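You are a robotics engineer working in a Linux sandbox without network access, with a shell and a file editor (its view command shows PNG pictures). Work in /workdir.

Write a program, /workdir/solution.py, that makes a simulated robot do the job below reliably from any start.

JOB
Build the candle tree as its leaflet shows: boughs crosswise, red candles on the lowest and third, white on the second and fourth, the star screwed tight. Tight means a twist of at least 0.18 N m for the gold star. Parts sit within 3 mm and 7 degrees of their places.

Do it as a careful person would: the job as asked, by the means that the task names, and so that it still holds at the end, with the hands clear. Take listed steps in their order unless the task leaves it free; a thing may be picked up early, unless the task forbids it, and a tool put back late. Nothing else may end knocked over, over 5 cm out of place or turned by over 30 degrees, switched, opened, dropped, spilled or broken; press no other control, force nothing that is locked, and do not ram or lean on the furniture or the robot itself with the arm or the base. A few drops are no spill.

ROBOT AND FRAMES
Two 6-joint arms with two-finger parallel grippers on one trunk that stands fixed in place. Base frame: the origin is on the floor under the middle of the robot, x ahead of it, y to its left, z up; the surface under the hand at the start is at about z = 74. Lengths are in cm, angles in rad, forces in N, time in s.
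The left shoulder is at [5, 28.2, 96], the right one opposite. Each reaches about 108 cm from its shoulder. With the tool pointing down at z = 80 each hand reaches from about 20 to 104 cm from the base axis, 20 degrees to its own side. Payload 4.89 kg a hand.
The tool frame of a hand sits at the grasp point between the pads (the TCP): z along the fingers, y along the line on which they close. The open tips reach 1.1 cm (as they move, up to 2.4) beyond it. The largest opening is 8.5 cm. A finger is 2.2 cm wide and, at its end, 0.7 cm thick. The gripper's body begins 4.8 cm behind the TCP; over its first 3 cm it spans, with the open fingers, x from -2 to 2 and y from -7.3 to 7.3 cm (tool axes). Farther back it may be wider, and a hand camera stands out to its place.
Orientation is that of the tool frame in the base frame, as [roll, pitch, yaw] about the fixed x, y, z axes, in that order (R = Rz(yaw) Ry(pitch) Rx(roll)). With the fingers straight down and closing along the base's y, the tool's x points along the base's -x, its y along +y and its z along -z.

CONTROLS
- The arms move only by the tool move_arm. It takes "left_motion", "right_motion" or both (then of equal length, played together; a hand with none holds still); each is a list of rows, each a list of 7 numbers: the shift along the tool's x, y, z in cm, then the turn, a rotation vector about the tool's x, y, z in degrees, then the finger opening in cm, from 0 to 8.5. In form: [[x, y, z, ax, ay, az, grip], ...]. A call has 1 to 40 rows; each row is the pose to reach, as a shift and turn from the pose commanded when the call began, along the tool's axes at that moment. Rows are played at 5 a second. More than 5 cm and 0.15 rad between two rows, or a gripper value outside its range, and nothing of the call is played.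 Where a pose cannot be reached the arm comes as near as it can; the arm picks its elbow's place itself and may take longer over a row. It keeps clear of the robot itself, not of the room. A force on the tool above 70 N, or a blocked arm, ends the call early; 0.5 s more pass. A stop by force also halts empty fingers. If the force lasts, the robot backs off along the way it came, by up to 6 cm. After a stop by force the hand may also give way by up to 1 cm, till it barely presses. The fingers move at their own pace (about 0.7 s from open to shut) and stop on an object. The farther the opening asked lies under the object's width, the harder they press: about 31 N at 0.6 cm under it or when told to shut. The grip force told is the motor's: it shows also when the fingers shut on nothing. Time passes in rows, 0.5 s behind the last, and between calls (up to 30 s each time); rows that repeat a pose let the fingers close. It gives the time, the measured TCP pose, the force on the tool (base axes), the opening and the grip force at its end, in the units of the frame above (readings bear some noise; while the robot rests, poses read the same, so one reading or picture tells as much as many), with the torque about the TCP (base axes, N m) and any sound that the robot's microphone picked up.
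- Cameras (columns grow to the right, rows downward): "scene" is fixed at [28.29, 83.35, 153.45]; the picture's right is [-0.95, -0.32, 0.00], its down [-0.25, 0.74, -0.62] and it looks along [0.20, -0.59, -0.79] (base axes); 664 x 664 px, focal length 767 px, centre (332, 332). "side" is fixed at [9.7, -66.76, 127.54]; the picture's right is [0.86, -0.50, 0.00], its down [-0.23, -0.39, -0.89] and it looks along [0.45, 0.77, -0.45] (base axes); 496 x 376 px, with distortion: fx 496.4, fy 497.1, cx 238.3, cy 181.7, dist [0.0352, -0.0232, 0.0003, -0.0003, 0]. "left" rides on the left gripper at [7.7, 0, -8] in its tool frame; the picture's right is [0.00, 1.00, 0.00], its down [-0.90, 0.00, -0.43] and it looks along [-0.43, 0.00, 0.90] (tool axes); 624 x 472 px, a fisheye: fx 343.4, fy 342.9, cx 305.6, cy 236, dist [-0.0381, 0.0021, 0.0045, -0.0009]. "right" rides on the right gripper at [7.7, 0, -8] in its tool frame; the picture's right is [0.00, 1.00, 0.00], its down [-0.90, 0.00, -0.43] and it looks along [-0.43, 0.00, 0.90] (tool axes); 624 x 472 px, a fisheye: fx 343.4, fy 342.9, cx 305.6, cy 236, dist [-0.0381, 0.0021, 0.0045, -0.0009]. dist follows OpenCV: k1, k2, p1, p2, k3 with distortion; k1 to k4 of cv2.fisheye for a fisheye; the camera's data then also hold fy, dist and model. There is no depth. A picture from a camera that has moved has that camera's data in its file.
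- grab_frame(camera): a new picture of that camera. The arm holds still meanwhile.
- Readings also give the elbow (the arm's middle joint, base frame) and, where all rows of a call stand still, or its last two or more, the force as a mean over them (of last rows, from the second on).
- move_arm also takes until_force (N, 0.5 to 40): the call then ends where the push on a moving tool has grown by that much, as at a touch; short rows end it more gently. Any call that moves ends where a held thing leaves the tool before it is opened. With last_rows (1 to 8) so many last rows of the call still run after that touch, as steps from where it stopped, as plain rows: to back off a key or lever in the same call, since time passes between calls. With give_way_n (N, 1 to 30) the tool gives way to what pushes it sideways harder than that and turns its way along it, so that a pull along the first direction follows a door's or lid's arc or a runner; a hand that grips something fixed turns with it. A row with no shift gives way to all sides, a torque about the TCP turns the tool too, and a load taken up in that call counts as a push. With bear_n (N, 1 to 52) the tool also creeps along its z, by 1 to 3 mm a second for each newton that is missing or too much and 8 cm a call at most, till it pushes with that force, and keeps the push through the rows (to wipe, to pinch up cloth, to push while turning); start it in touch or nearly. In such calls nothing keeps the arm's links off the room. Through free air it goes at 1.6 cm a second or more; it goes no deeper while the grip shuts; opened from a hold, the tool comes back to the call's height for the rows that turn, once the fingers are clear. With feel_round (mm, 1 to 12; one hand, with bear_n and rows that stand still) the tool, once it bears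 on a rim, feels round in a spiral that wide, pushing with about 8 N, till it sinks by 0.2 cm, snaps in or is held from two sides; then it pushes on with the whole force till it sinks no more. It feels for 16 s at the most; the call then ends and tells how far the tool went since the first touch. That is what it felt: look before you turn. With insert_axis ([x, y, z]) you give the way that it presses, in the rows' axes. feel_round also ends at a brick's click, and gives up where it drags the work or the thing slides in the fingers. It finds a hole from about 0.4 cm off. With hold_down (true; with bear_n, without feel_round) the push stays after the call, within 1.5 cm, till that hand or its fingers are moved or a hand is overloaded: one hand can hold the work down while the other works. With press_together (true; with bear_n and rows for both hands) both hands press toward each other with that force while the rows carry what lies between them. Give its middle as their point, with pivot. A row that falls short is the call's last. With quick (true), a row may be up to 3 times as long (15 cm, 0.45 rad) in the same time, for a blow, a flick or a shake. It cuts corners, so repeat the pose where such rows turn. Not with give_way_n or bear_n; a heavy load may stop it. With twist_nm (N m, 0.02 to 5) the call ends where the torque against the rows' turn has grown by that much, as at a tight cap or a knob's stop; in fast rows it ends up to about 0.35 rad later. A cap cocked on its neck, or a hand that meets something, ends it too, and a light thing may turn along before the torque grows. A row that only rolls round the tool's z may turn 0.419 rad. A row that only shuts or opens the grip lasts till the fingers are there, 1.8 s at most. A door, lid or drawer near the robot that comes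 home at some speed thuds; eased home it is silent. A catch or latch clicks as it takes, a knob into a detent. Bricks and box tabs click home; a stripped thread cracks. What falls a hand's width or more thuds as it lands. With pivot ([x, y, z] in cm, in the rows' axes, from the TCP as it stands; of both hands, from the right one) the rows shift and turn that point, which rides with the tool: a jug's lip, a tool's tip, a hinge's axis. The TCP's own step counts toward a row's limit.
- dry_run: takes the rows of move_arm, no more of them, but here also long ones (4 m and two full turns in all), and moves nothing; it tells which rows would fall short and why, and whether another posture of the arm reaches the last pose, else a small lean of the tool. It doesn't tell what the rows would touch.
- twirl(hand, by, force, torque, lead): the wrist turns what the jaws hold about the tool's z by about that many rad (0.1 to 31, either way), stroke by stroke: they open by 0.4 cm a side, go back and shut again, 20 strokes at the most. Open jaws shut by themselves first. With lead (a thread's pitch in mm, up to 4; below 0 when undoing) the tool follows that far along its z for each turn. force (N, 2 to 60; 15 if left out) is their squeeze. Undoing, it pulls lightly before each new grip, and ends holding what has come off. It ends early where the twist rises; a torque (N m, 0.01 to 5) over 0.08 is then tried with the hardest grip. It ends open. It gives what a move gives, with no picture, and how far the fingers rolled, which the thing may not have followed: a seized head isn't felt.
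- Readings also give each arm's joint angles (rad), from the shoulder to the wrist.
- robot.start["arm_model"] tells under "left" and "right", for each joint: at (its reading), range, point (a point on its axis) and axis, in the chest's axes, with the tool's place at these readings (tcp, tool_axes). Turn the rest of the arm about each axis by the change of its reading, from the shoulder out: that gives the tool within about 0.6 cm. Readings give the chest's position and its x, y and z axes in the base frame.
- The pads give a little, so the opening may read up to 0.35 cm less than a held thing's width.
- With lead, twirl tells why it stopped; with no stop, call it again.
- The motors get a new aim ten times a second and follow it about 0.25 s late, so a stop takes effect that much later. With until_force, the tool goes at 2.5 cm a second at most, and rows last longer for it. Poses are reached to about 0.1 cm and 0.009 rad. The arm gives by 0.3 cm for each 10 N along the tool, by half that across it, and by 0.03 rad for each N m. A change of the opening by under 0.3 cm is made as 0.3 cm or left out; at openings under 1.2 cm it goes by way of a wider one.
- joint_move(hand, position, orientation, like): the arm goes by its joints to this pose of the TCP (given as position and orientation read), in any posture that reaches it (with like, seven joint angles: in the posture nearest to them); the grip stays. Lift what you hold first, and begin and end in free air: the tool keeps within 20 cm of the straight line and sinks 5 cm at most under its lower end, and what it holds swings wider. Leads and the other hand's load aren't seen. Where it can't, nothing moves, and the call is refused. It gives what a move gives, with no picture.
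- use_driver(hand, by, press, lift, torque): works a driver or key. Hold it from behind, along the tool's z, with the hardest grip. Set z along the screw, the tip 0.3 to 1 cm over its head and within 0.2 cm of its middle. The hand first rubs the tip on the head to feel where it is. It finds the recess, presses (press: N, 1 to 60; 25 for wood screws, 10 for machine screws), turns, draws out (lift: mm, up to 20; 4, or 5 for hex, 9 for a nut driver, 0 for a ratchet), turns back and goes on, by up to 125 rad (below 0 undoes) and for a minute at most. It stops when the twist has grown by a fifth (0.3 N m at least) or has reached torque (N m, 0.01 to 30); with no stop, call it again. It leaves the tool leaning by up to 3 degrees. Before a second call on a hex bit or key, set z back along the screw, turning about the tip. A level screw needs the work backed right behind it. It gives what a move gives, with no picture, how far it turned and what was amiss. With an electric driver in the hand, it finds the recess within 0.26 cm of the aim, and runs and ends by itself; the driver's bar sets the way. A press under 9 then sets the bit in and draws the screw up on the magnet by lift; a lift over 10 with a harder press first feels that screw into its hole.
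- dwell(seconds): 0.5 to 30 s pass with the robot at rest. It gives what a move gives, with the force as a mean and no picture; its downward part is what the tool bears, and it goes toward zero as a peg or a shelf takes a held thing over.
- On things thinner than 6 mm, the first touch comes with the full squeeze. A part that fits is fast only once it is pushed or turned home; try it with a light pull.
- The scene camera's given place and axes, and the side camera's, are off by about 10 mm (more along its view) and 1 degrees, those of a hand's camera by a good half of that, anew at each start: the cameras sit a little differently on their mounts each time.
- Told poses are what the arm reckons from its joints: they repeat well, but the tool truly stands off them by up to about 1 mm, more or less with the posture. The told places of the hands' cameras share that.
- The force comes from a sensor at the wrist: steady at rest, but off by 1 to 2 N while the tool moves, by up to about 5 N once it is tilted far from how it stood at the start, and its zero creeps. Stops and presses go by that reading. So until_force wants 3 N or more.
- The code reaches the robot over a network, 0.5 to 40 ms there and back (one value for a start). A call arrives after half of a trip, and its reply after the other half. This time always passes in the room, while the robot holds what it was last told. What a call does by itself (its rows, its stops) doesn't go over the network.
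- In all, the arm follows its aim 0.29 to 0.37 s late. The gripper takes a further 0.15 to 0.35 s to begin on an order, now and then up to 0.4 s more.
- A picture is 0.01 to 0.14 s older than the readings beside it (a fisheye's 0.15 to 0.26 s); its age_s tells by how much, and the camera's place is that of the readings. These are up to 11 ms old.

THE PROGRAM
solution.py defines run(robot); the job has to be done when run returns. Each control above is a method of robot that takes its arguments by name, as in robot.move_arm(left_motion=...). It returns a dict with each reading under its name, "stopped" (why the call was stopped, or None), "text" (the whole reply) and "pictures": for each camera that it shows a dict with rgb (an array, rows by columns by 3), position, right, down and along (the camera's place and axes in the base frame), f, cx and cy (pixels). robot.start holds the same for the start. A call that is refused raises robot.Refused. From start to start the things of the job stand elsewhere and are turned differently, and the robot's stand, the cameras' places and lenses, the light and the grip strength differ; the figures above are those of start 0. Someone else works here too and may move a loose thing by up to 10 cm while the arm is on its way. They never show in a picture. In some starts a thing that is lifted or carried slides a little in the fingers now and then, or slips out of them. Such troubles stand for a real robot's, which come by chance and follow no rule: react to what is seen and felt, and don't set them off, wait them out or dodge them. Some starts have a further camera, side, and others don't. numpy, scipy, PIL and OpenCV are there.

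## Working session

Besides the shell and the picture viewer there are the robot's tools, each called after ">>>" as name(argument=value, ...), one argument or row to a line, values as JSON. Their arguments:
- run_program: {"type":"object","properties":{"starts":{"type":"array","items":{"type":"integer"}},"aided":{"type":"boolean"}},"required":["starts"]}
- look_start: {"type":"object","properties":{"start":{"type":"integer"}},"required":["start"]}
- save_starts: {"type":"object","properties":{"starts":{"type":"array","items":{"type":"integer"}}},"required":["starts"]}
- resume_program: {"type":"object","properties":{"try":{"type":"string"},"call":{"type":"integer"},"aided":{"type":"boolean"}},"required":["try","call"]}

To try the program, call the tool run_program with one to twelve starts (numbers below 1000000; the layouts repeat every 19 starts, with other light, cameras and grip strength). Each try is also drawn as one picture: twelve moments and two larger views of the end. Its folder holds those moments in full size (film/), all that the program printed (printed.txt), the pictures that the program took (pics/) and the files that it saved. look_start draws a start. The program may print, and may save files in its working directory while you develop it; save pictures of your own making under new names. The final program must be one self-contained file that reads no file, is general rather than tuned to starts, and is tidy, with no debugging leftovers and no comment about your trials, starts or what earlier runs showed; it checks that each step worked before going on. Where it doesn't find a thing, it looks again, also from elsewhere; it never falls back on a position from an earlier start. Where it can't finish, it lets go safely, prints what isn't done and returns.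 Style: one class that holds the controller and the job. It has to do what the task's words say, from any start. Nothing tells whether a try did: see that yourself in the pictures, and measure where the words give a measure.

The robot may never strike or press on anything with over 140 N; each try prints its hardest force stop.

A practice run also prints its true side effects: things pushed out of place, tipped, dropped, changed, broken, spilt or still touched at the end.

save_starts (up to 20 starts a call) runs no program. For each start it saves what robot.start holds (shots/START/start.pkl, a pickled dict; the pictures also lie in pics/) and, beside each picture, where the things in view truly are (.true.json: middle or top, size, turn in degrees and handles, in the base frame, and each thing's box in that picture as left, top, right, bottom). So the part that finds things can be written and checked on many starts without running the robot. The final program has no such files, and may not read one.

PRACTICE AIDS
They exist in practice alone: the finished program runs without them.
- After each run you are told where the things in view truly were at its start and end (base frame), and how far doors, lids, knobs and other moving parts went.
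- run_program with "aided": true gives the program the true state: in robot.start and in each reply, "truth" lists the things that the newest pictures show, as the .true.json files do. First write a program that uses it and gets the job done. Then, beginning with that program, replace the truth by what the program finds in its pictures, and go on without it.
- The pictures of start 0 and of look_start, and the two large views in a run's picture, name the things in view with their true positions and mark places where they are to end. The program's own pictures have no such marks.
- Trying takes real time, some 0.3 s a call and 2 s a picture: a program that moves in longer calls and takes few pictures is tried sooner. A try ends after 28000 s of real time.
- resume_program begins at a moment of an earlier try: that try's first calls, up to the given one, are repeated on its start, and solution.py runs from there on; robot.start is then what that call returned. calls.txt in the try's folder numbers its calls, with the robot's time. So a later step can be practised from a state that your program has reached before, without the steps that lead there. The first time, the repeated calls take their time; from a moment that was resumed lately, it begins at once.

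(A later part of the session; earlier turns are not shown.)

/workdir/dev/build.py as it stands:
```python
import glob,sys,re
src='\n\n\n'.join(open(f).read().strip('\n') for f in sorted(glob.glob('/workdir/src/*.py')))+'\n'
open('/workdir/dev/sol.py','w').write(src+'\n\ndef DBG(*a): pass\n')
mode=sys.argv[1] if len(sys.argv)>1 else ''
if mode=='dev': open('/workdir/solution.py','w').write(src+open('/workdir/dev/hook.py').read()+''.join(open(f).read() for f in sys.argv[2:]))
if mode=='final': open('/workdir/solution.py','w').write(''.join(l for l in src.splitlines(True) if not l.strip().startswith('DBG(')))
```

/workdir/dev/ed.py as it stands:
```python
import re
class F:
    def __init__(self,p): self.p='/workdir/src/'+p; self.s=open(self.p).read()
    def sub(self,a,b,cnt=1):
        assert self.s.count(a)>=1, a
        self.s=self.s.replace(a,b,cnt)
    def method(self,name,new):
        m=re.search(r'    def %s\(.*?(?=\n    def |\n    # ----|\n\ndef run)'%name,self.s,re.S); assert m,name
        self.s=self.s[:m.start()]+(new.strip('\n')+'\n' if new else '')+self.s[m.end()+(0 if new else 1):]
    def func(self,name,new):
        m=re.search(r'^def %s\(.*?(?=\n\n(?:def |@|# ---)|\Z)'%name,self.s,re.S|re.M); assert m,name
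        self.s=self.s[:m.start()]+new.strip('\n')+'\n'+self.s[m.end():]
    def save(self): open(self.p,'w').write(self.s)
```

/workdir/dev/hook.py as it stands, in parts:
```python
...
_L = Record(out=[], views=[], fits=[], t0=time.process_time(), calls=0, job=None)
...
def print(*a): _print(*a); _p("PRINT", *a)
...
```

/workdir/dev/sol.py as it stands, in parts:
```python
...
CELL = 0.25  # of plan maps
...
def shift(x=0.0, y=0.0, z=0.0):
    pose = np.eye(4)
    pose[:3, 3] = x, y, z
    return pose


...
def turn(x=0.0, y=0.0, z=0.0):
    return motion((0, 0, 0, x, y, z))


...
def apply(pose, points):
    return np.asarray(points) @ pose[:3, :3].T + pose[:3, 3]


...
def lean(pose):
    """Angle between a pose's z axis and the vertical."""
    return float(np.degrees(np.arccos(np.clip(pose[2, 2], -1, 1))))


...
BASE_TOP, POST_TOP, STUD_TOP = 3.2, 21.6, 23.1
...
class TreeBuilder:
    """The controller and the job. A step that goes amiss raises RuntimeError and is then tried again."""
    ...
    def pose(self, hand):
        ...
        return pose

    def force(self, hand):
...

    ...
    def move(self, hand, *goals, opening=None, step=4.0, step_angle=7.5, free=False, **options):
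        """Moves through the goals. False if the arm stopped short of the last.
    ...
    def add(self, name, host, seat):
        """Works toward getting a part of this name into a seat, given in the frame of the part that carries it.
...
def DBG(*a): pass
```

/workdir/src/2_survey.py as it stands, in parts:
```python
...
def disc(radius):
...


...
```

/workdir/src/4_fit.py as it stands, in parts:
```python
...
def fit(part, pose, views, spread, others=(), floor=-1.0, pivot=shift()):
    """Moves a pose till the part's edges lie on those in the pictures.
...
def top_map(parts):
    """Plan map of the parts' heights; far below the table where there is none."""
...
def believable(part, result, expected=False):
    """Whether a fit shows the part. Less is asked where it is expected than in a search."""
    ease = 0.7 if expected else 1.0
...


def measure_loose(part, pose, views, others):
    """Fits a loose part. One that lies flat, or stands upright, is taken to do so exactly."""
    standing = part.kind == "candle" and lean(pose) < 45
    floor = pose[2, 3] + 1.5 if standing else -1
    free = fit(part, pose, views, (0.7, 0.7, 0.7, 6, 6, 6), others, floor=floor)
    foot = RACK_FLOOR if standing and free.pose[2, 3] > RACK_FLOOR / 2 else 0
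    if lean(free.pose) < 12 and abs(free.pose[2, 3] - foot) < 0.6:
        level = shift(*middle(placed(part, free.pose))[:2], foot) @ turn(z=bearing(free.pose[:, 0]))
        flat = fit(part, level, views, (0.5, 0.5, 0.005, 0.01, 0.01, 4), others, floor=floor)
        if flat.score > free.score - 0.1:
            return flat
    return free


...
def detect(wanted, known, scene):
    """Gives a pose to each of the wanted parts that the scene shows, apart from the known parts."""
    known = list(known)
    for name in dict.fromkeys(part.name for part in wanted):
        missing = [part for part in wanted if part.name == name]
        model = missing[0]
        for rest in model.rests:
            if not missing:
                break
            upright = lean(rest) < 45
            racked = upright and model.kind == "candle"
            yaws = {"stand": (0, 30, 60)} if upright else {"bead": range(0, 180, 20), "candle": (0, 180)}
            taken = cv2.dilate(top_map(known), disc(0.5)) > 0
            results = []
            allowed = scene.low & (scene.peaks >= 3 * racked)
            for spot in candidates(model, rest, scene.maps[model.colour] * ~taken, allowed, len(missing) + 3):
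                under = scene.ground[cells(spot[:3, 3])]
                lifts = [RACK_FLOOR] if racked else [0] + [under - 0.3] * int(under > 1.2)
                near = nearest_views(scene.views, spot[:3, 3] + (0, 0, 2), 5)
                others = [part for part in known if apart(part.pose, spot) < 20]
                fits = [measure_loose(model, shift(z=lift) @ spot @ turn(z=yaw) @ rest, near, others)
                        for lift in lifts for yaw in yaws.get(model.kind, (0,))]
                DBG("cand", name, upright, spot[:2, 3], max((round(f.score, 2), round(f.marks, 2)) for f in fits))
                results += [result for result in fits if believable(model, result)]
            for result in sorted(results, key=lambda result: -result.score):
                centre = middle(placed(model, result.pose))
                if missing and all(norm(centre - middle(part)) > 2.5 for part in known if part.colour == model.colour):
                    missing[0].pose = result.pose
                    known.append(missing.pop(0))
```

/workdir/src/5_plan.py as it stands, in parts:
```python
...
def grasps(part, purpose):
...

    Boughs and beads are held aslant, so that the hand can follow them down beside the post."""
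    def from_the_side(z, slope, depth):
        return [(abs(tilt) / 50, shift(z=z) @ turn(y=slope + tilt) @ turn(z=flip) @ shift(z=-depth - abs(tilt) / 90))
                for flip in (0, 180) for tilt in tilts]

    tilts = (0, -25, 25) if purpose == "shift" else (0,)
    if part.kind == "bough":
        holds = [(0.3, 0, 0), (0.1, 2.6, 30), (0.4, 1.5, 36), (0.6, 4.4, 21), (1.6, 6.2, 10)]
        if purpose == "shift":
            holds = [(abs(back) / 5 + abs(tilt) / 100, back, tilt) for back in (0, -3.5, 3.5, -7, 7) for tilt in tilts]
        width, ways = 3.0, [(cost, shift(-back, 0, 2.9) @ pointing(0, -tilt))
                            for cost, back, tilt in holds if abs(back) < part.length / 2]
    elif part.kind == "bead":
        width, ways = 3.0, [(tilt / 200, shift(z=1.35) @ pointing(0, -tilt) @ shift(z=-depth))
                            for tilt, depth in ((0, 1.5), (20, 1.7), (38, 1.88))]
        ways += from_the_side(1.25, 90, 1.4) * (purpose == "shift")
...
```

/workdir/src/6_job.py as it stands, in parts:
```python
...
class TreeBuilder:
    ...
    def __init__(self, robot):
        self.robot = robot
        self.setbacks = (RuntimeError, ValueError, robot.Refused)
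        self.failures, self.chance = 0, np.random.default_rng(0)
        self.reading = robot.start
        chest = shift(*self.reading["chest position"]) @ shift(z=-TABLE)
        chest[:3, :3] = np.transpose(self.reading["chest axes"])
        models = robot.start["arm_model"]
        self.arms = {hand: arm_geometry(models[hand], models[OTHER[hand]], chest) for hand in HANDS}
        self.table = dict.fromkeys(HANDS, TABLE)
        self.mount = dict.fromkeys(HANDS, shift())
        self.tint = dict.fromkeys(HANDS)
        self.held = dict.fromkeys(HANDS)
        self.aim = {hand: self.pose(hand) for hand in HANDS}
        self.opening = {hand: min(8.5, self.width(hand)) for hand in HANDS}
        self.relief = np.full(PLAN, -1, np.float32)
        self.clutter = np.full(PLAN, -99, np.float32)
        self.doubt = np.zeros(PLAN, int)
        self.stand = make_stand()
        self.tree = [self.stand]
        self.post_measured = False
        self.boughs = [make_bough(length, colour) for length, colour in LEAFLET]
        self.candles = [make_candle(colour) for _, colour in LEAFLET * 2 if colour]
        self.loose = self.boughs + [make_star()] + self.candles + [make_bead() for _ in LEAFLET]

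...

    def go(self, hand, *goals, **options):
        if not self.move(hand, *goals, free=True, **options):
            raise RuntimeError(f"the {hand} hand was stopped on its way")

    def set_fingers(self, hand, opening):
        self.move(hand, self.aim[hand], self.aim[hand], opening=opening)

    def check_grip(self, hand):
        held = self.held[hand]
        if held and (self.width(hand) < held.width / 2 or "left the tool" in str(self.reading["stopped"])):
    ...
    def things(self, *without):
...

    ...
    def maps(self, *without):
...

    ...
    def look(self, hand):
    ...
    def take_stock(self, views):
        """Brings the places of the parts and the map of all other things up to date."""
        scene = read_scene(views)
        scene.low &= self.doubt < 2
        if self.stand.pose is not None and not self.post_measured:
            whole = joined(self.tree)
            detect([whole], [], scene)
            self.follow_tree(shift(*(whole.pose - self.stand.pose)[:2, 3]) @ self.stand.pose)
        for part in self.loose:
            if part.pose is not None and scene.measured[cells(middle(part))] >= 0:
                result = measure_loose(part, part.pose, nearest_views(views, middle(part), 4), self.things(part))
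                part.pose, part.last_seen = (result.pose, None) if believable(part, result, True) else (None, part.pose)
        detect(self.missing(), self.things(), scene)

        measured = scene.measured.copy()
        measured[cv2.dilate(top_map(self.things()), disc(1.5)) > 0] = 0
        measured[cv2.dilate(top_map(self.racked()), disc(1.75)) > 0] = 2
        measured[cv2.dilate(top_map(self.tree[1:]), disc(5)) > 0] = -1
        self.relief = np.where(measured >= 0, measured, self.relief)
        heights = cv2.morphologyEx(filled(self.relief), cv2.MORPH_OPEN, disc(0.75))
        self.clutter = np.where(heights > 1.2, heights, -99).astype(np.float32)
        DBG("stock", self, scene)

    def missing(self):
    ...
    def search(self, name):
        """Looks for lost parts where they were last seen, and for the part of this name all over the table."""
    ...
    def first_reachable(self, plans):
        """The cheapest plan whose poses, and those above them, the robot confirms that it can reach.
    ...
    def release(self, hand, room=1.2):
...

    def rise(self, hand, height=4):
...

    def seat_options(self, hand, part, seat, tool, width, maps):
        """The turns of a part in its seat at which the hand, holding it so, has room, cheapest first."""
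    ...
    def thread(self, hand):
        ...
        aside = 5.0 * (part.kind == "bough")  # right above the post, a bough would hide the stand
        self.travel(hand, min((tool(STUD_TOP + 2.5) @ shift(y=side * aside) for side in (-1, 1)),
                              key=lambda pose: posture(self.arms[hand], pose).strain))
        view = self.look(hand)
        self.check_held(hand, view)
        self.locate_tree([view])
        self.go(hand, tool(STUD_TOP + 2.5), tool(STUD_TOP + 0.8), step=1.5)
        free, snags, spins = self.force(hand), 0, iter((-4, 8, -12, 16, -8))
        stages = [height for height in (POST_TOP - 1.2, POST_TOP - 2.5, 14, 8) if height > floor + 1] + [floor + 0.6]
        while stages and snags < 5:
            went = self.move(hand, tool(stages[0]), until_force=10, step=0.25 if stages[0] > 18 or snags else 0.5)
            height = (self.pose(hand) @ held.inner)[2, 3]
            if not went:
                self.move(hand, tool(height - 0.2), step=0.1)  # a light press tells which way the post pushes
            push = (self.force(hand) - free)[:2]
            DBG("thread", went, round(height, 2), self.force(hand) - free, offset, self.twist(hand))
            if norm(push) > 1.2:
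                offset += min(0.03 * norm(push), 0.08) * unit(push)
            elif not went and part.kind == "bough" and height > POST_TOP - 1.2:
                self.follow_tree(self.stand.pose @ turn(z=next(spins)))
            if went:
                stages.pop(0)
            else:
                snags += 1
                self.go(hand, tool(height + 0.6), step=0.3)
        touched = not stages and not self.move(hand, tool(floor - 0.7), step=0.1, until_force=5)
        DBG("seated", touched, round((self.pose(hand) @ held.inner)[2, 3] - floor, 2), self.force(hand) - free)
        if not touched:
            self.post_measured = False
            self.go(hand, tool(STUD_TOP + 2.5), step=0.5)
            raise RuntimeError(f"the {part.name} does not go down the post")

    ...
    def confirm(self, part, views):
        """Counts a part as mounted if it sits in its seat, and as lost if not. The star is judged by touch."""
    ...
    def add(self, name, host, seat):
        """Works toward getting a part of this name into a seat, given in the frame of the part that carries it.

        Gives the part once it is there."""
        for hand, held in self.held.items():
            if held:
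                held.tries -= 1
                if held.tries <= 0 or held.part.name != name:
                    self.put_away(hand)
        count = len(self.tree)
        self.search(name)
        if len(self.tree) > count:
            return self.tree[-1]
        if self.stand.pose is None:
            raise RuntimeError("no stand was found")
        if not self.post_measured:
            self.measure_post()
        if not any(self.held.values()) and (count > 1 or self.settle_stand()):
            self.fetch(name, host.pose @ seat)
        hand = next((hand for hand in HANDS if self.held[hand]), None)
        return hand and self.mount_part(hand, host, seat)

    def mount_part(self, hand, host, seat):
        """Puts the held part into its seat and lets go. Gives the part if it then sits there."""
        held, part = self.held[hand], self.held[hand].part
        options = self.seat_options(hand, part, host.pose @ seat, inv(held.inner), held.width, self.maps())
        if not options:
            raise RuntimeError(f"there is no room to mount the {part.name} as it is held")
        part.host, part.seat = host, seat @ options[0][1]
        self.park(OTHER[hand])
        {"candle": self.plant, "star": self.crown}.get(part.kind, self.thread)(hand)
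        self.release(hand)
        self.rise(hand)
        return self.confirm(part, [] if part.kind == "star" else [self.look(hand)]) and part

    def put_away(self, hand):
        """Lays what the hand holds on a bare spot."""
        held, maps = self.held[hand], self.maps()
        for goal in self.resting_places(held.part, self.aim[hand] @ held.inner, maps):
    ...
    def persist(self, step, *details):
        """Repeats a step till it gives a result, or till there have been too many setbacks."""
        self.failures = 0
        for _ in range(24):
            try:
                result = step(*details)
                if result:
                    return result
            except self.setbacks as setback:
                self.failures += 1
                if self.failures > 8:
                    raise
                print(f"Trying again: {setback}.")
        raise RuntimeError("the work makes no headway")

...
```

View /workdir/runs/017_start15/film.png

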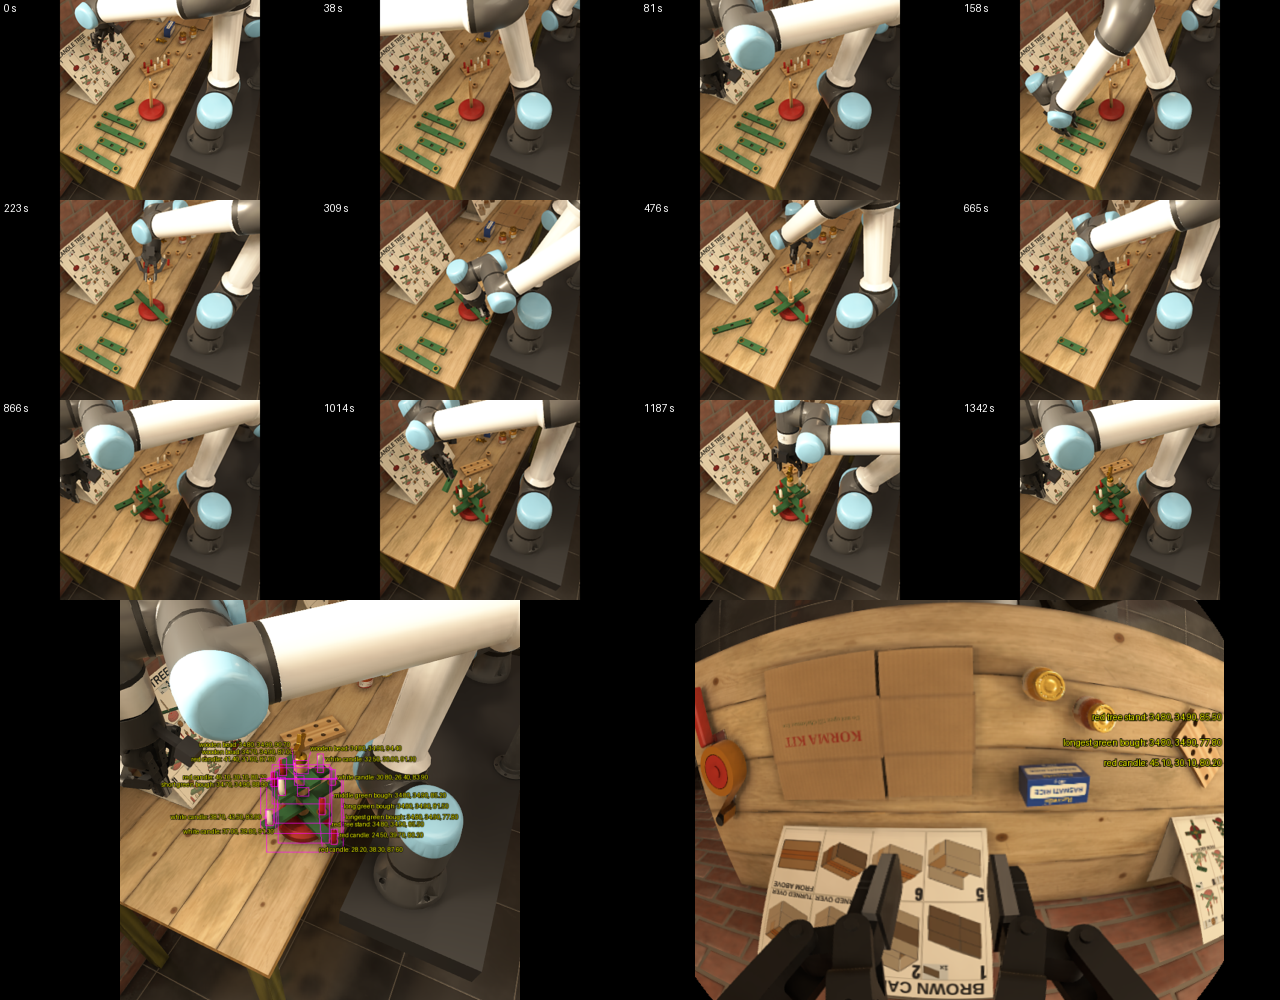

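```bash
cd /workdir && for f in $(grep -l "^thread False 19.8" runs/01[0-7]*/log.txt); do echo $f; n=$(grep -n "^thread False 19.8" $f | head -1 | cut -d: -f1); head -$n $f | grep "^plan" | tail -1 | cut -c1-200;  head -$n $f | grep "^held" | tail -1; sed -n "$((n-12)),$((n+22))p" $f | grep -E "^thread|^seated|PRINT"; done
```

```text
runs/016_start5/log.txt
plan 14 cm bough 16 ('left', 0.71, [array([ 43.14,  54.64,   2.9 ,  31.92,  -1.37, 172.22]), array([ 41.76,  22.45,  17.2 ,   6.77, -20.26,  36.52])])
held [-0.01  0.04  0.01  0.   -0.44  0.08] 0.96 true (array([0.06, 0.05, 0.03]), -143.0, 0)
thread True 20.48 [3.1 1.9 0.6] [0. 0.]
thread False 20.12 [-0.1 -0.1 -1.8] [0.09 0.05]
thread False 19.84 [ 0.2 -0.4  0.8] [0.09 0.05]
thread False 19.80 [0.2 0.8 0.7] [0.09 0.05]
thread False 19.80 [-0.1  0.4  0.7] [0.09 0.05]
thread False 19.82 [ 0.4 -0.1  0.8] [0.09 0.05]
seated False 5.52 [ 0.4 -0.1  0.8]
PRINT Trying again: the 14 cm bough does not go down the post.
```

```bash
cd /workdir && cat > /tmp/h.py <<'E'
import glob,re
for f in sorted(glob.glob('/workdir/runs/01[5-7]*/log.txt')):
    plan='';held=''
    for l in open(f):
        l=l.replace('array','').strip()
        if l.startswith('plan'): plan=l; held=''
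        if l.startswith('held') and 'bough' in plan:
            n=[float(x) for x in re.findall(r'-?\d+\.?\d*',plan)]
            print(f.split('/')[-2][:12],plan[5:7],'tiltz',n[5],re.sub(' +',' ',l)[:110])
E
python /tmp/h.py
```

```text
015_start1 26 tiltz 2.9 held [-0.02 0.04 0.15 -0. -0.06 -0.18] 1.00 true (([0.11, 0.06, 0.11]), 9.0, 0)
015_start1 22 tiltz 2.9 held [-0.03 0.04 0.06 -0. 0.53 0.01] 0.97 true (([ 0.14, -0.07, 0.08]), -80.0, 1)
015_start1 18 tiltz 2.9 held [-0.07 0.01 0.17 0.01 -0.24 -0.19] 0.98 true (([ 0.09, -0.01, 0.14]), 9.0, 0)
015_start1 14 tiltz 2.9 held [-0.03 0.04 0.07 0.02 0.31 -0.02] 0.98 true (([ 0.13, -0.17, 0.14]), 99.0, 0)
015_start2 26 tiltz 2.9 held [ 0.02 0.07 0.03 0. 0.07 -0.29] 0.98 true (([0.13, 0.12, 0.12]), -166.0, 0)
015_start3 26 tiltz 2.9 held [ 0. 0.06 0.02 -0.02 0.1 -0.3 ] 0.95 true (([0.14, 0.03, 0.08]), -40.0, 0)
015_start4 26 tiltz 2.9 held [ 0.04 0.04 0. 0. 0.17 -0.27] 0.95 true (([0.12, 0.06, 0.05]), -5.0, 1)
015_start4 22 tiltz 2.9 held [-0.02 0.08 0.07 0.01 0.09 0.1 ] 0.93 true (([-0.09, 0.1 , 0.03]), -95.0, 0)
015_start4 18 tiltz 2.92 held [ 0.01 0.06 0.04 0.05 0.09 -0.25] 0.94 true (([0.08, 0.01, 0.01]), 174.0, 0)
015_start4 14 tiltz 2.9 held [0.01 0.06 0.07 0. 0.12 0.02] 0.89 true (([-0.04, 0.06, 0.1 ]), -96.0, 0)
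016_start11 26 tiltz 2.9 held [ 0.02 0.1 0.04 -0.01 0.08 -0.14] 0.94 true (([0.06, 0.06, 0.1 ]), -12.0, 0)
016_start11 26 tiltz 3.47 held [ 0.02 0.07 0.07 -0.01 0.2 -0.33] 0.93 true (([0.08, 0.15, 0.08]), -12.0, 0)
016_start11 26 tiltz 6.53 held [-0. 0.07 0.09 0.02 -0.22 -0.16] 0.95 true (([0.11, 0.02, 0.1 ]), -11.0, 1)
016_start2 26 tiltz 2.9 held [ 0.02 0.08 0.08 0.01 0.15 -0.22] 0.94 true (([0.14, 0.16, 0.03]), -166.0, 0)
016_start2 22 tiltz 2.9 held [-0.01 0.09 -0. 0.01 0.15 -0.27] 0.94 true (([ 0.14, -0.06, -0.03]), 104.0, 0)
016_start2 18 tiltz 2.9 held [ 0. 0.07 0.13 0.01 -0.23 -0.36] 0.96 true (([0.13, 0.11, 0.14]), 14.0, 0)
016_start2 14 tiltz 2.9 held [ 0.01 0.07 0.1 0. -0.44 0.01] 0.95 true (([-0.07, 0.12, 0.14]), 104.0, 0)
016_start2 10 tiltz 2.9 held [-0.12 0.11 -0.15 0.01 0.37 -0.05] 0.68 true None
016_start2 10 tiltz 2.78 held [ 0.01 0.09 0.05 0.02 0.14 -0.13] 0.83 true None
016_start5 26 tiltz 2.9 held [-0.07 0.04 -0.18 0.01 0.98 -0.1 ] 0.91 true (([-0.06, 0.02, 0.08]), -53.0, 1)
016_start5 22 tiltz 2.9 held [-0.01 0.01 0.03 -0.03 -0.13 -0.15] 0.93 true (([-0.02, 0.02, 0.05]), -143.0, 0)
016_start5 18 tiltz 2.9 held [ 0. 0.03 0.09 0.02 -0.41 0.02] 0.94 true (([-0.05, 0.01, 0.11]), -53.0, 0)
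016_start5 14 tiltz 2.9 held [-0.01 0.04 0.01 0. -0.44 0.08] 0.96 true (([0.06, 0.05, 0.03]), -143.0, 0)
016_start5 14 tiltz 3.57 held [-0. 0.02 0.14 0.02 -0.35 -0.08] 0.92 true (([0.08, 0. , 0.13]), 38.0, 0)
016_start5 10 tiltz 2.87 held [ 0.01 0.04 0.04 0.02 0.19 -0.1 ] 0.76 true None
016_start9 26 tiltz 2.9 held [ 0.02 0.05 0.04 -0. 0.04 -0.1 ] 0.96 true (([0.03, 0.11, 0.06]), 60.0, 1)
016_start9 22 tiltz 2.9 held [ 0. 0.06 0.09 -0. -0.31 -0.01] 0.95 true (([0.08, 0.02, 0.03]), -29.0, 0)
016_start9 18 tiltz 2.9 held [ 0.05 0.03 0.2 0. -0.75 -0.02] 0.98 true (([0.02, 0.05, 0.17]), 60.0, 0)
016_start9 14 tiltz 2.9 held [ 0.01 0.06 0.07 0.01 -0.03 -0.16] 0.90 true (([0.16, 0.03, 0.02]), -30.0, 0)
016_start9 10 tiltz 2.9 held [ 0. 0.05 0.05 0.02 0.17 -0.15] 0.96 true None
017_start11 26 tiltz 2.9 held [-0.02 0.03 0.08 0.01 0.03 0.05] 0.96 true (([ 0.03, -0.13, 0.09]), -103.0, 0)
017_start11 22 tiltz 2.9 held [ 0.02 0.06 0.09 0.02 -0.1 0.13] 0.96 true (([ 0.1 , -0.03, 0.1 ]), 167.0, 0)
017_start11 18 tiltz 2.9 held [-0.05 0.08 0.13 0.01 -0.29 -0.15] 0.84 true (([-0.04, 0.04, 0.14]), 77.0, 0)
017_start11 14 tiltz 2.9 held [ 0.02 0.06 0.1 0.02 -0.29 -0.23] 0.93 true (([0.16, 0.08, 0.13]), 167.0, 0)
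017_start15 26 tiltz 2.9 held [-0.06 0.04 0.13 0. 0.06 -0.01] 0.90 true (([-0.12, -0.01, 0.06]), -25.0, 0)
017_start15 22 tiltz 2.9 held [-0.03 0.05 0.02 0.01 0.07 -0.09] 0.96 true (([-0.07, -0.15, -0.02]), 65.0, 0)
017_start15 18 tiltz 2.9 held [ 0.02 0.05 0.14 0.01 -1.16 -0.06] 0.97 true (([-0.26, -0.01, 0.17]), 155.0, 0)
017_start15 18 tiltz 3.15 held [-0.05 0.05 0.14 0.01 -0.19 -0.11] 0.93 true (([-0.21, -0.04, 0.07]), 155.0, 0)
017_start15 14 tiltz 2.9 held [ 0.02 0.08 0.08 0.01 -0.18 0.03] 0.98 true (([ 0.01, -0.07, 0.08]), 66.0, 0)
017_start15 10 tiltz 2.9 held [ 0.01 0.06 0.11 0.02 0.11 -0.15] 0.76 true None
017_start16 26 tiltz 2.9 held [ 0.01 0.02 0.09 -0. 0.1 0.07] 0.91 true (([-0.02, 0.06, 0.11]), 88.0, 1)
017_start16 22 tiltz 2.9 held [ 0.02 0.06 0.09 0. -0.15 -0.06] 0.94 true (([0.1 , 0.06, 0.12]), 178.0, 0)
017_start16 18 tiltz 2.9 held [-0.01 0.06 0.09 0.01 -0.09 0.08] 0.88 true (([-0.06, 0.05, 0.09]), 89.0, 0)
017_start16 14 tiltz 2.91 held [-0.01 0.07 0.08 0.06 -0.01 -0.17] 0.94 true (([-0.01, 0.12, 0.01]), -2.0, 0)
017_start16 10 tiltz 2.9 held [ 0.04 0.05 0.13 0. -1.34 0.03] 0.86 true None
017_start4 26 tiltz 2.9 held [ 0.03 -0.01 0. 0.01 0.31 -0.15] 0.93 true (([ 0.08, 0.04, -0.02]), -4.0, 0)
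017_start4 22 tiltz 2.9 held [-0.01 0.06 0.09 0.01 -0.28 -0.11] 0.97 true (([-0.03, 0.13, 0.09]), -94.0, 0)
017_start4 18 tiltz 2.92 held [-0.01 0.04 0.11 0.04 -0.22 -0.33] 0.93 true (([0.1 , 0.02, 0.04]), 176.0, 0)
017_start4 14 tiltz 2.9 held [ 0. 0.03 0.07 0. -0.11 -0.01] 0.90 true (([-0.09, 0.07, 0.12]), -94.0, 0)
017_start4 10 tiltz 2.9 held [-0. 0.07 0.01 0.03 0.38 0.02] 0.85 true None
```

```bash
cd /workdir && grep -nE " 57[0-9]\.| 56[4-9]\." runs/017_start15/calls.txt | cut -c1-140 | head -20; head -3 runs/017_start15/calls.txt | cut -c1-200
```

```text
333:333 564.9 s dwell
334:334 564.9 s grab_frame
335:335 566.9 s move_arm
336:336 570.5 s move_arm
337:337 572.4 s move_arm
338:338 573.5 s move_arm
339:339 574.7 s move_arm
340:340 576.4 s move_arm
341:341 577.5 s move_arm
342:342 578.7 s move_arm
1 1.4 s move_arm
2 2.9 s move_arm
3 5.8 s move_arm
```

```bash
cd /workdir && cat > dev/x_snag.py <<'E'

def _build(self):
    h = "left"; _L.job = self
    self.opening[h] = 0
    T0 = shift(0.07, 0, 0) @ self.aim[h]; C = shift(34.8, 34.9, 20.9) @ turn(z=155)
    F0 = self.force(h); M0 = np.array(self.reading[h + "_ft_torque"])
    for name, v in [("none", (0,0,0)), ("pitch+", (0,1.5,0)), ("pitch-", (0,-1.5,0)), ("roll+", (1.5,0,0)), ("roll-", (-1.5,0,0)), ("yaw+", (0,0,1.5)), ("yaw-", (0,0,-1.5)), ("none", (0,0,0))]:
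        T = C @ turn(*v) @ inv(C) @ T0
        self.move(h, T, step=0.3, free=True)
        went = self.move(h, shift(z=-1.4) @ T, step=0.25, until_force=10)
        z = self.pose(h)[2, 3] - T[2, 3]
        if not went: self.move(h, shift(z=z - 0.2) @ T, step=0.1)
        tr = [(t["centre"], t["yaw"], t["tilt"]) for t in self.reading.get("truth", []) if "middle green" in t["name"] or "stand" in t["name"]]
        print(name, went, round(z, 2), self.force(h) - F0, np.array(self.reading[h + "_ft_torque"]) - M0, tr)
        self.move(h, T, step=0.3, free=True)
    went = self.move(h, shift(z=-1.4) @ T, step=0.25, until_force=25)
    print("hard", went, round(self.pose(h)[2, 3] - T[2, 3], 2), self.force(h) - F0)
TreeBuilder.run = _build
E
python dev/build.py dev dev/x_snag.py
```

```text
(no output)
```

>>> resume_program(
  try="017_start15",
  call=339,
  aided=true,
)

```text
start 15: the program ran to its end; ended at 615 s after 31 calls; force stops 0; side effects: tr bough2 is still touched; picture: runs/018_start15/film.png
truly, at the start (base frame, cm): red tree stand middle [34.8, 34.9, 85.5], turned 155.0 degrees; longest green bough middle [41.8, 53.6, 74.6], turned -1.0 degrees; red candle middle [48.1, 12.1, 77.3], turned 54.0 degrees; red candle middle [49.2, 5.8, 77.3], turned 54.0 degrees; wooden bead middle [31.8, -12.3, 75.2], turned -121.0 degrees; long green bough middle [44.1, 67.2, 74.6], turned -4.0 degrees; white candle middle [42.9, 4.8, 77.3], turned 54.0 degrees; white candle middle [43.9, -1.5, 77.3], turned 54.0 degrees; wooden bead middle [44.2, -8.2, 75.2], turned -81.0 degrees; middle green bough middle [46.3, 47.0, 74.6], turned 0.0 degrees; red candle middle [40.3, 1.1, 77.3], turned 54.0 degrees; red candle middle [51.8, 9.5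, 77.3], turned 54.0 degrees; wooden bead middle [39.3, -11.9, 75.2], turned 0.0 degrees; short green bough middle [41.9, 59.8, 74.6], turned -1.0 degrees; white candle middle [45.5, 8.5, 77.3], turned 54.0 degrees; white candle middle [46.5, 2.2, 77.3], turned 54.0 degrees
truly, at the end (base frame, cm): red tree stand middle [34.9, 34.9, 85.5], turned 156.0 degrees; longest green bough middle [35.0, 34.9, 77.8], turned -24.0 degrees; red candle middle [48.2, 12.1, 77.3], turned 54.0 degrees; red candle middle [45.4, 30.3, 80.2], turned 110.0 degrees; wooden bead middle [31.8, -12.3, 75.2], turned -121.0 degrees; long green bough middle [34.9, 35.0, 81.5], turned 66.0 degrees; white candle middle [31.1, 26.4, 83.9], turned 154.0 degrees; white candle middle [44.0, -1.5, 77.3], turned 54.0 degrees; wooden bead middle [44.2, -8.2, 75.2], turned -81.0 degrees; middle green bough middle [35.0, 34.8, 95.5], turned 156.0 degrees; red candle middle [40.3, 1.2, 77.3], turned 54.0 degrees; red candle middle [24.5, 39.6, 80.2], turned 112.0 degrees; wooden bead middle [39.3, -11.9, 75.2], turned 0.0 degrees; short green bough middle [41.9, 59.8, 74.6], turned -1.0 degrees; white candle middle [38.7, 43.6, 83.9], turned 19.0 degrees; white candle middle [46.6, 2.2, 77.3], turned 54.0 degrees
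none False -0.59 [-3.7 -1.1  7.1] [0.1  0.21 0.07] [([34.8, 34.9, 85.6], 155.0, 0), ([34.8, 34.9, 95.0], 155.0, 6)]
pitch+ False -0.84 [-0.6 -3.6  5.7] [0.06 0.19 0.06] [([34.8, 34.9, 85.5], 156.0, 0), ([34.8, 34.9, 94.8], 156.0, 5)]
pitch- False -0.48 [ 0.3 -3.2  6.9] [0.11 0.1  0.32] [([34.8, 34.9, 85.5], 156.0, 0), ([34.9, 34.9, 95.2], 156.0, 8)]
roll+ False -0.62 [-1.2 -0.9  6.3] [0.13 0.1  0.03] [([34.8, 34.9, 85.5], 156.0, 0), ([34.9, 34.9, 95.1], 156.0, 7)]
roll- False -0.63 [-0.5  0.1  6.6] [0.06 0.21 0.04] [([34.8, 34.9, 85.5], 156.0, 0), ([34.9, 34.9, 95.1], 156.0, 7)]
yaw+ False -0.81 [ 1.  -2.7  5.4] [-0.01  0.21 -0.27] [([34.9, 34.9, 85.5], 156.0, 0), ([34.9, 34.9, 95.3], 156.0, 11)]
yaw- True -1.15 [1.6 1.7 5.2] [0.22 0.15 0.25] [([34.9, 34.9, 85.5], 157.0, 0), ([35.0, 34.9, 95.5], 155.0, 16)]
none True -1.26 [-1.4  0.7  5.2] [0.2  0.21 0.15] [([34.9, 34.9, 85.5], 156.0, 0), ([35.0, 34.8, 95.5], 156.0, 16)]
hard True -1.25 [-2.3  1.   5.2]
```

```bash
cd /workdir && cat dev/reg.py dev/sim.py; ls runs; cat > /tmp/m.py <<'E'
import glob,cv2,numpy as np,re
ims=[];seen=set()
for d in sorted(glob.glob('/workdir/runs/01[3-7]_*'),reverse=True):
    s=d.split('start')[1]; m=sorted(glob.glob(d+'/map*.png'),key=lambda p:int(re.findall(r'map(\d+)',p)[0]))
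    if m and s not in seen:
        seen.add(s); im=cv2.imread(m[0])[:320]; cv2.putText(im,s,(5,20),0,0.7,(255,255,255),2); ims.append(cv2.resize(im,(450,240),interpolation=cv2.INTER_AREA))
while len(ims)%3: ims.append(ims[0]*0)
cv2.imwrite('/tmp/a.png',np.vstack([np.hstack(ims[i:i+3]) for i in range(0,len(ims),3)]))
E
python /tmp/m.py
```

```text
"""survey regression"""
from common import *
import sol,glob,multiprocessing as mp
cv2.setNumThreads(1)
f = lambda H: np.where((H < 0)[..., None], 90, cv2.applyColorMap(np.uint8(np.sqrt(np.clip(H, 0, 30) / 30) * 255), cv2.COLORMAP_TURBO)).astype(np.uint8)
def fresh():
    class R:
        class Refused(Exception): pass
    R.start=pickle.load(open('/workdir/shots/0/start.pkl','rb')); return TreeBuilder(R)
def one(a):
    V=prep(survey(int(a.split('start')[1]))) if a.startswith('008') else load_dbg(a).views[:23]
    J=fresh(); J.take_stock(V)
    T={}
    for v in V:
        for t in v.truth or []: T[tuple(np.round(t['centre'],0))]=t
    E=[min(norm(middle(p)-t['centre']+(0,0,74)) for p in J.things()) for t in T.values()]
    print(a,len(V),'missing',[p.name for p in J.missing()],'err',len(E),np.round(max(E+[0]),2),flush=True)
    pickle.dump({k:([(p.name,p.pose,None,None,None) for p in v] if isinstance(v,list) else v) for k,v in vars(J).items() if k in('tree','loose','relief','clutter')},open(f'/workdir/runs/{a}/snap0.pkl','wb'))
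    return cv2.resize(f(J.maps()[...,0]),None,fx=0.6,fy=0.6,interpolation=cv2.INTER_AREA)
names=sys.argv[1:]
with mp.Pool(2) as p: R=p.map(one,names,1)
mont(R,4,'/tmp/a.png',labels=names)
"""offline planning simulator: sim.py [n perturbations] folders"""
from common import *
import sol,glob,multiprocessing as mp,traceback
cv2.setNumThreads(1)
sol.fit=lambda part,pose,*a,**k: Record(pose=pose,score=1.0,marks=1.0)
sol.measure_loose=sol.fit
sol.nearest_views=lambda v,*a: v
LOG=[]
def dbg(tag,*a):
    if tag=='aside': LOG.append(f'aside {a[0]} {a[1][:2]}')
    if tag=='plan' and a[2] and a[2][1]>8: LOG.append(f'cost {a[0]} {a[2][1]}')
sol.DBG=dbg; sol.print=lambda s,*a: 'is built' in s or LOG.append(s.replace('Trying again: ','!'))
class Sim(TreeBuilder):
    target=None; closing=None; tw=0; nrows=0
    def pose(s,h): return s.aim[h] if hasattr(s,'aim') else TreeBuilder.pose(s,h)
    def width(s,h): return 8 if not hasattr(s,'opening') else s.held[h].width if s.held[h] else s.closing if s.opening[h]==0 and s.closing else s.opening[h]
    def twist(s,h): return 0 if s.opening[h]==0 else 1
    def prepare(s):
        for h in HANDS: s.aim[h]=shift(44,7+55*SIDE[h],38)@pointing(); s.opening[h]=0
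        return True
    def look(s,h): return Record(tool=s.aim[h])
    def take_stock(s,v): pass
    def measure_post(s): s.post_measured=True
    def reachable(s,h,*g): return all(posture(s.arms[h],t).strain<np.inf for t in g)
    def take_hold(s,plan): s.target=plan.part; TreeBuilder.take_hold(s,plan)
    def close(s,h,p,g): s.closing=g.width; TreeBuilder.close(s,h,p,g); s.closing=None
    def tighten(s,star):
        s.closing=1; s.target=s.tree[-1]
        try: return TreeBuilder.tighten(s,star)
        finally: s.closing=None
    def move(s,h,*goals,opening=None,step=4.0,step_angle=7.5,free=False,**o):
        if opening is not None: s.opening[h]=opening
        held=s.held[h]; key=tuple(id(p.pose) for p in s.things(s.target)); P=trace(s.arms[h],(s.aim[h],*goals),step,step_angle); s.nrows+=len(P)
        H=np.maximum(s.clutter,top_map(s.things(s.target)))
        H2=np.maximum(s.clutter,top_map(s.things(s.target,s.stand)))
        for t in P:
            s.aim[h]=t
            if posture(s.arms[h],t).strain==np.inf: LOG.append(f'OUT {h} {s.target and s.target.name}')
            pts=apply(t,np.vstack(hand_points(round(s.width(h),1))))
            if (pts[:,2]<H[cells(pts)]-0.1).any() and not (s.target.kind=='star' and apart(t,s.stand.pose)<1): LOG.append(f'HIT {h} {s.target.name}')
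            if held:
                pts=apply(t@held.inner,held.part.skin)
                if (pts[:,2]<H2[cells(pts)]-1.5).any(): LOG.append(f'LOADHIT {held.part.name}')
                if 'until_force' in o and step<=0.1:
                    z=0 if apart(t@held.inner,s.stand.pose)>1 else held.part.seat[2,3]
                    if pts[:,2].min()<=z+0.05: return False
        return True
def one(a):
    name,seed=a; LOG.clear(); t0=time.process_time()
    J=job_from(name+'/snap0.pkl'); J.__class__=Sim
    tr=[t for t in json.load(open(glob.glob(f"/workdir/shots/{int(name.split('start')[1])%19}/**/*scene*.true.json",recursive=True)[0]))['things'] if 'stand' in t['name']][0]
    J.stand.pose=shift(*J.stand.pose[:3,3])@turn(z=tr['yaw']); what=''
    if seed:
        rng=np.random.default_rng(seed*100+int(name.split('start')[1]))
        P=[J.stand] if seed%2 else [p for p in J.loose if p.kind!='candle' and p.pose is not None]; p=P[rng.integers(len(P))]
        H=J.maps(p)[...,2]; ok=cv2.morphologyEx(np.uint8(J.relief>=0),cv2.MORPH_CLOSE,disc(1))
        for _ in range(200):
            a=rng.uniform(0,6.28); d=rng.uniform(3,10)*np.array([np.cos(a),np.sin(a)]); q=shift(*d)@p.pose@turn(z=rng.uniform(-30,30)); c=cells(apply(q,p.skin))
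            if H[c].max()<0 and ok[c].all(): p.pose=q; what=f'{p.name}->{q[:2,3]}'; break
    try: J.run()
    except Exception as e: LOG.append('FAIL '+(str(e) if type(e) is RuntimeError else traceback.format_exc()))
    return f"{name} s{seed} {what} n={len(J.tree)-1} rows {J.nrows} cpu {time.process_time()-t0:.0f}: "+'; '.join(dict.fromkeys(LOG))
if __name__=='__main__':
    seeds=eval(sys.argv[1])
    with mp.Pool(2) as p:
        for r in p.imap(one,[(n,s) for n in sys.argv[2:] for s in seeds]): print(r,flush=True)
002_start0
003_start0
004_start0
005_start0
006_start0
007_start1
007_start12
007_start13
007_start14
007_start2
007_start3
007_start5
007_start6
007_start7
007_start8
008_start11
008_start15
008_start16
008_start18
008_start4
008_start9
009_start0
010_start5
011_start0
012_start1
012_start2
012_start3
012_start4
013_start2
014_start3
015_start1
015_start2
015_start3
015_start4
016_start11
016_start2
016_start5
016_start9
017_start11
017_start15
017_start16
017_start4
018_start15
```

View /tmp/a.png

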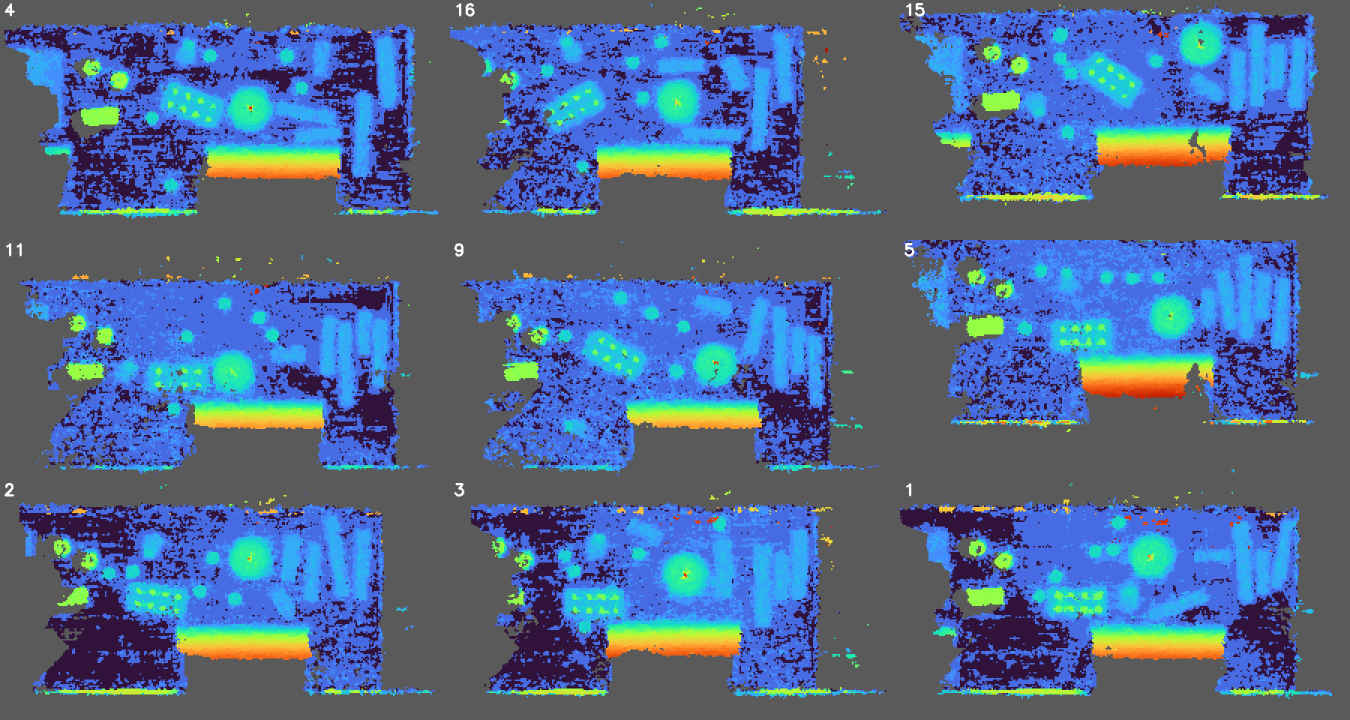

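```bash
cd /workdir/dev && cat > e.py <<'E'
from ed import F
s=F('2_survey.py')
s.func('filled','''
def far_edge(heights):
    """The row of a relief at which the table ends. A wall is taken to stand there."""
    table = cv2.morphologyEx(np.uint8((heights >= 0) & (heights < 0.75)), cv2.MORPH_OPEN, disc(1.5))
    return np.nonzero(table.any(1))[0].max() - 2


def filled(heights):
    """A relief without stray specks or what lies beside the table. What a tall thing hides counts as rising on."""
    known = cv2.morphologyEx((heights >= 0).astype(np.uint8), cv2.MORPH_OPEN, np.ones((5, 5)))
    table = cv2.morphologyEx(known * (heights < 0.75), cv2.MORPH_OPEN, disc(1.5))
    if table.any():
        table = np.maximum.accumulate(cv2.fillConvexPoly(table, cv2.convexHull(cv2.findNonZero(table)), 1))
        known *= table
    distance, nearest = ndimage.distance_transform_edt(known == 0, return_indices=True)
    heights = cv2.medianBlur(np.maximum(heights[tuple(nearest)], 0), 5)
    tall = cv2.dilate(cv2.erode(known * (heights > 2.5), disc(1)), disc(2))[tuple(nearest)] * (heights > 7)
    return np.where(tall, np.minimum(heights + distance * CELL, 30), np.minimum(heights, 7) * table).astype(np.float32)
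''')
s.save()
s=F('4_fit.py')
s.sub('''    if lean(free.pose) < 12 and abs(free.pose[2, 3] - foot) < 0.6:''','''    if lean(free.pose) < 12 and free.pose[2, 3] < foot + 1:''')
s.sub('''scene.peaks >= 3 * racked''','''scene.peaks >= 1.2 * racked''')
s.sub('''len(missing) + 3)''','''len(missing) + 4)''')
s.save()
s=F('5_plan.py')
s.sub('''(0.6, 4.4, 21), (1.6, 6.2, 10)''','''(1.0, 4.4, 21), (2.5, 6.2, 10)''')
s.save()
s=F('6_job.py')
s.sub('''        self.failures, self.chance = 0, np.random.default_rng(0)''','''        self.failures, self.wary, self.chance = 0, False, np.random.default_rng(0)''')
s.method('go','''
    def go(self, hand, *goals, **options):
        """Moves through free air. After a stop there, the rest of the step is done slowly and by feel."""
        if self.wary:
            options.setdefault("until_force", 15)
        if not self.move(hand, *goals, free=True, **options):
            self.wary = True
            raise RuntimeError(f"the {hand} hand was stopped on its way")
''')
s.sub('''        self.failures = 0
''','''        self.failures, self.wary = 0, False
''')
s.sub('''        scene.low &= self.doubt < 2
''','''        wall = far_edge(np.maximum(self.relief, scene.measured))
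        scene.low &= self.doubt < 2
        scene.low[wall - 8:] = False
''')
s.sub('''        self.clutter = np.where(heights > 1.2, heights, -99).astype(np.float32)
''','''        self.clutter = np.where(heights > 1.2, heights, -99).astype(np.float32)
        self.clutter[wall:] = 200
''')
s.method('locate','''
    def distrust(self, part):
        """Counts a loose part as lost. A spot that disappoints twice is left out of later searches."""
        self.doubt += cv2.dilate(top_map([part]), disc(1)) > 0
        part.pose, part.last_seen = None, part.pose

    def locate(self, part, views):
        """Measures a loose part from close by."""
        result = measure_loose(part, part.pose, views, self.things(part))
        newest = fit(part, result.pose, views[-1:], (0.1, 0.1, 0.1, 1, 1, 1), self.things(part))
        DBG("locate", part.name, round(result.score, 2), round(result.marks, 2), round(newest.score, 2))
        if not (believable(part, result, expected=True) and newest.score > 0.3):
            self.distrust(part)
            raise RuntimeError(f"the {part.name} is not where it was")
        part.pose = shift(z=max(0.0, -0.1 - apply(result.pose, part.skin)[:, 2].min())) @ result.pose
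''')
s.sub('''        count = len(self.tree)
        self.search(name)''','''        if self.failures in (4, 6):
            for part in self.things(*self.tree):
                if part.name == name:
                    self.distrust(part)
        count = len(self.tree)
        self.search(name)''')
s.sub('''        stages = [height for height in (POST_TOP - 1.2, POST_TOP - 2.5, 14, 8) if height > floor + 1] + [floor + 0.6]
''','''        stages = [POST_TOP - depth for depth in (0.55, 1.2, 2.5, 8, 14) if POST_TOP - depth > floor + 1] + [floor + 0.6]
''')
s.sub('''                snags += 1
''','''                snags += 1 if height > POST_TOP - 1.2 else 3  # lower down, pushing only wedges the part
''')
s.method('mount_part','''
    def mount_part(self, hand, host, seat):
        """Puts the held part into its seat and lets go. Gives the part if it then sits there."""
        held, part = self.held[hand], self.held[hand].part
        goal, grip = host.pose @ seat, inv(held.inner)
        options = self.seat_options(hand, part, goal, grip, held.width, self.maps())
        plan = self.first_reachable([Record(cost=cost, hand=hand, seat=seat @ change, tools=[goal @ change @ grip])
                                     for cost, change in options])
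        if not plan:
            raise RuntimeError(f"there is no room to mount the {part.name} as it is held")
        part.host, part.seat = host, plan.seat
        {"candle": self.plant, "star": self.crown}.get(part.kind, self.thread)(hand)
        self.release(hand)
        self.rise(hand)
        return self.confirm(part, [] if part.kind == "star" else [self.look(hand)]) and part
''')
s.save()
E
python e.py && cd .. && time OMP_NUM_THREADS=1 python dev/reg.py 011_start0 015_start1 015_start2 015_start3 017_start4 016_start5 016_start9 017_start11 017_start15 017_start16 008_start18 016_start11
```

```text
011_start0 23 missing [] err 16 0.18
015_start1 23 missing [] err 16 0.15
015_start2 23 missing [] err 16 0.15
015_start3 23 missing [] err 16 0.12
017_start4 23 missing [] err 16 0.15
016_start5 23 missing [] err 16 0.21
017_start11 23 missing [] err 16 0.14
016_start9 23 missing [] err 16 0.14
017_start16 23 missing [] err 16 0.18
017_start15 23 missing [] err 16 0.17
008_start18 20 missing [] err 16 0.29
016_start11 23 missing [] err 16 0.15
real	2m35.705s
user	5m5.669s
sys	0m1.014s
```

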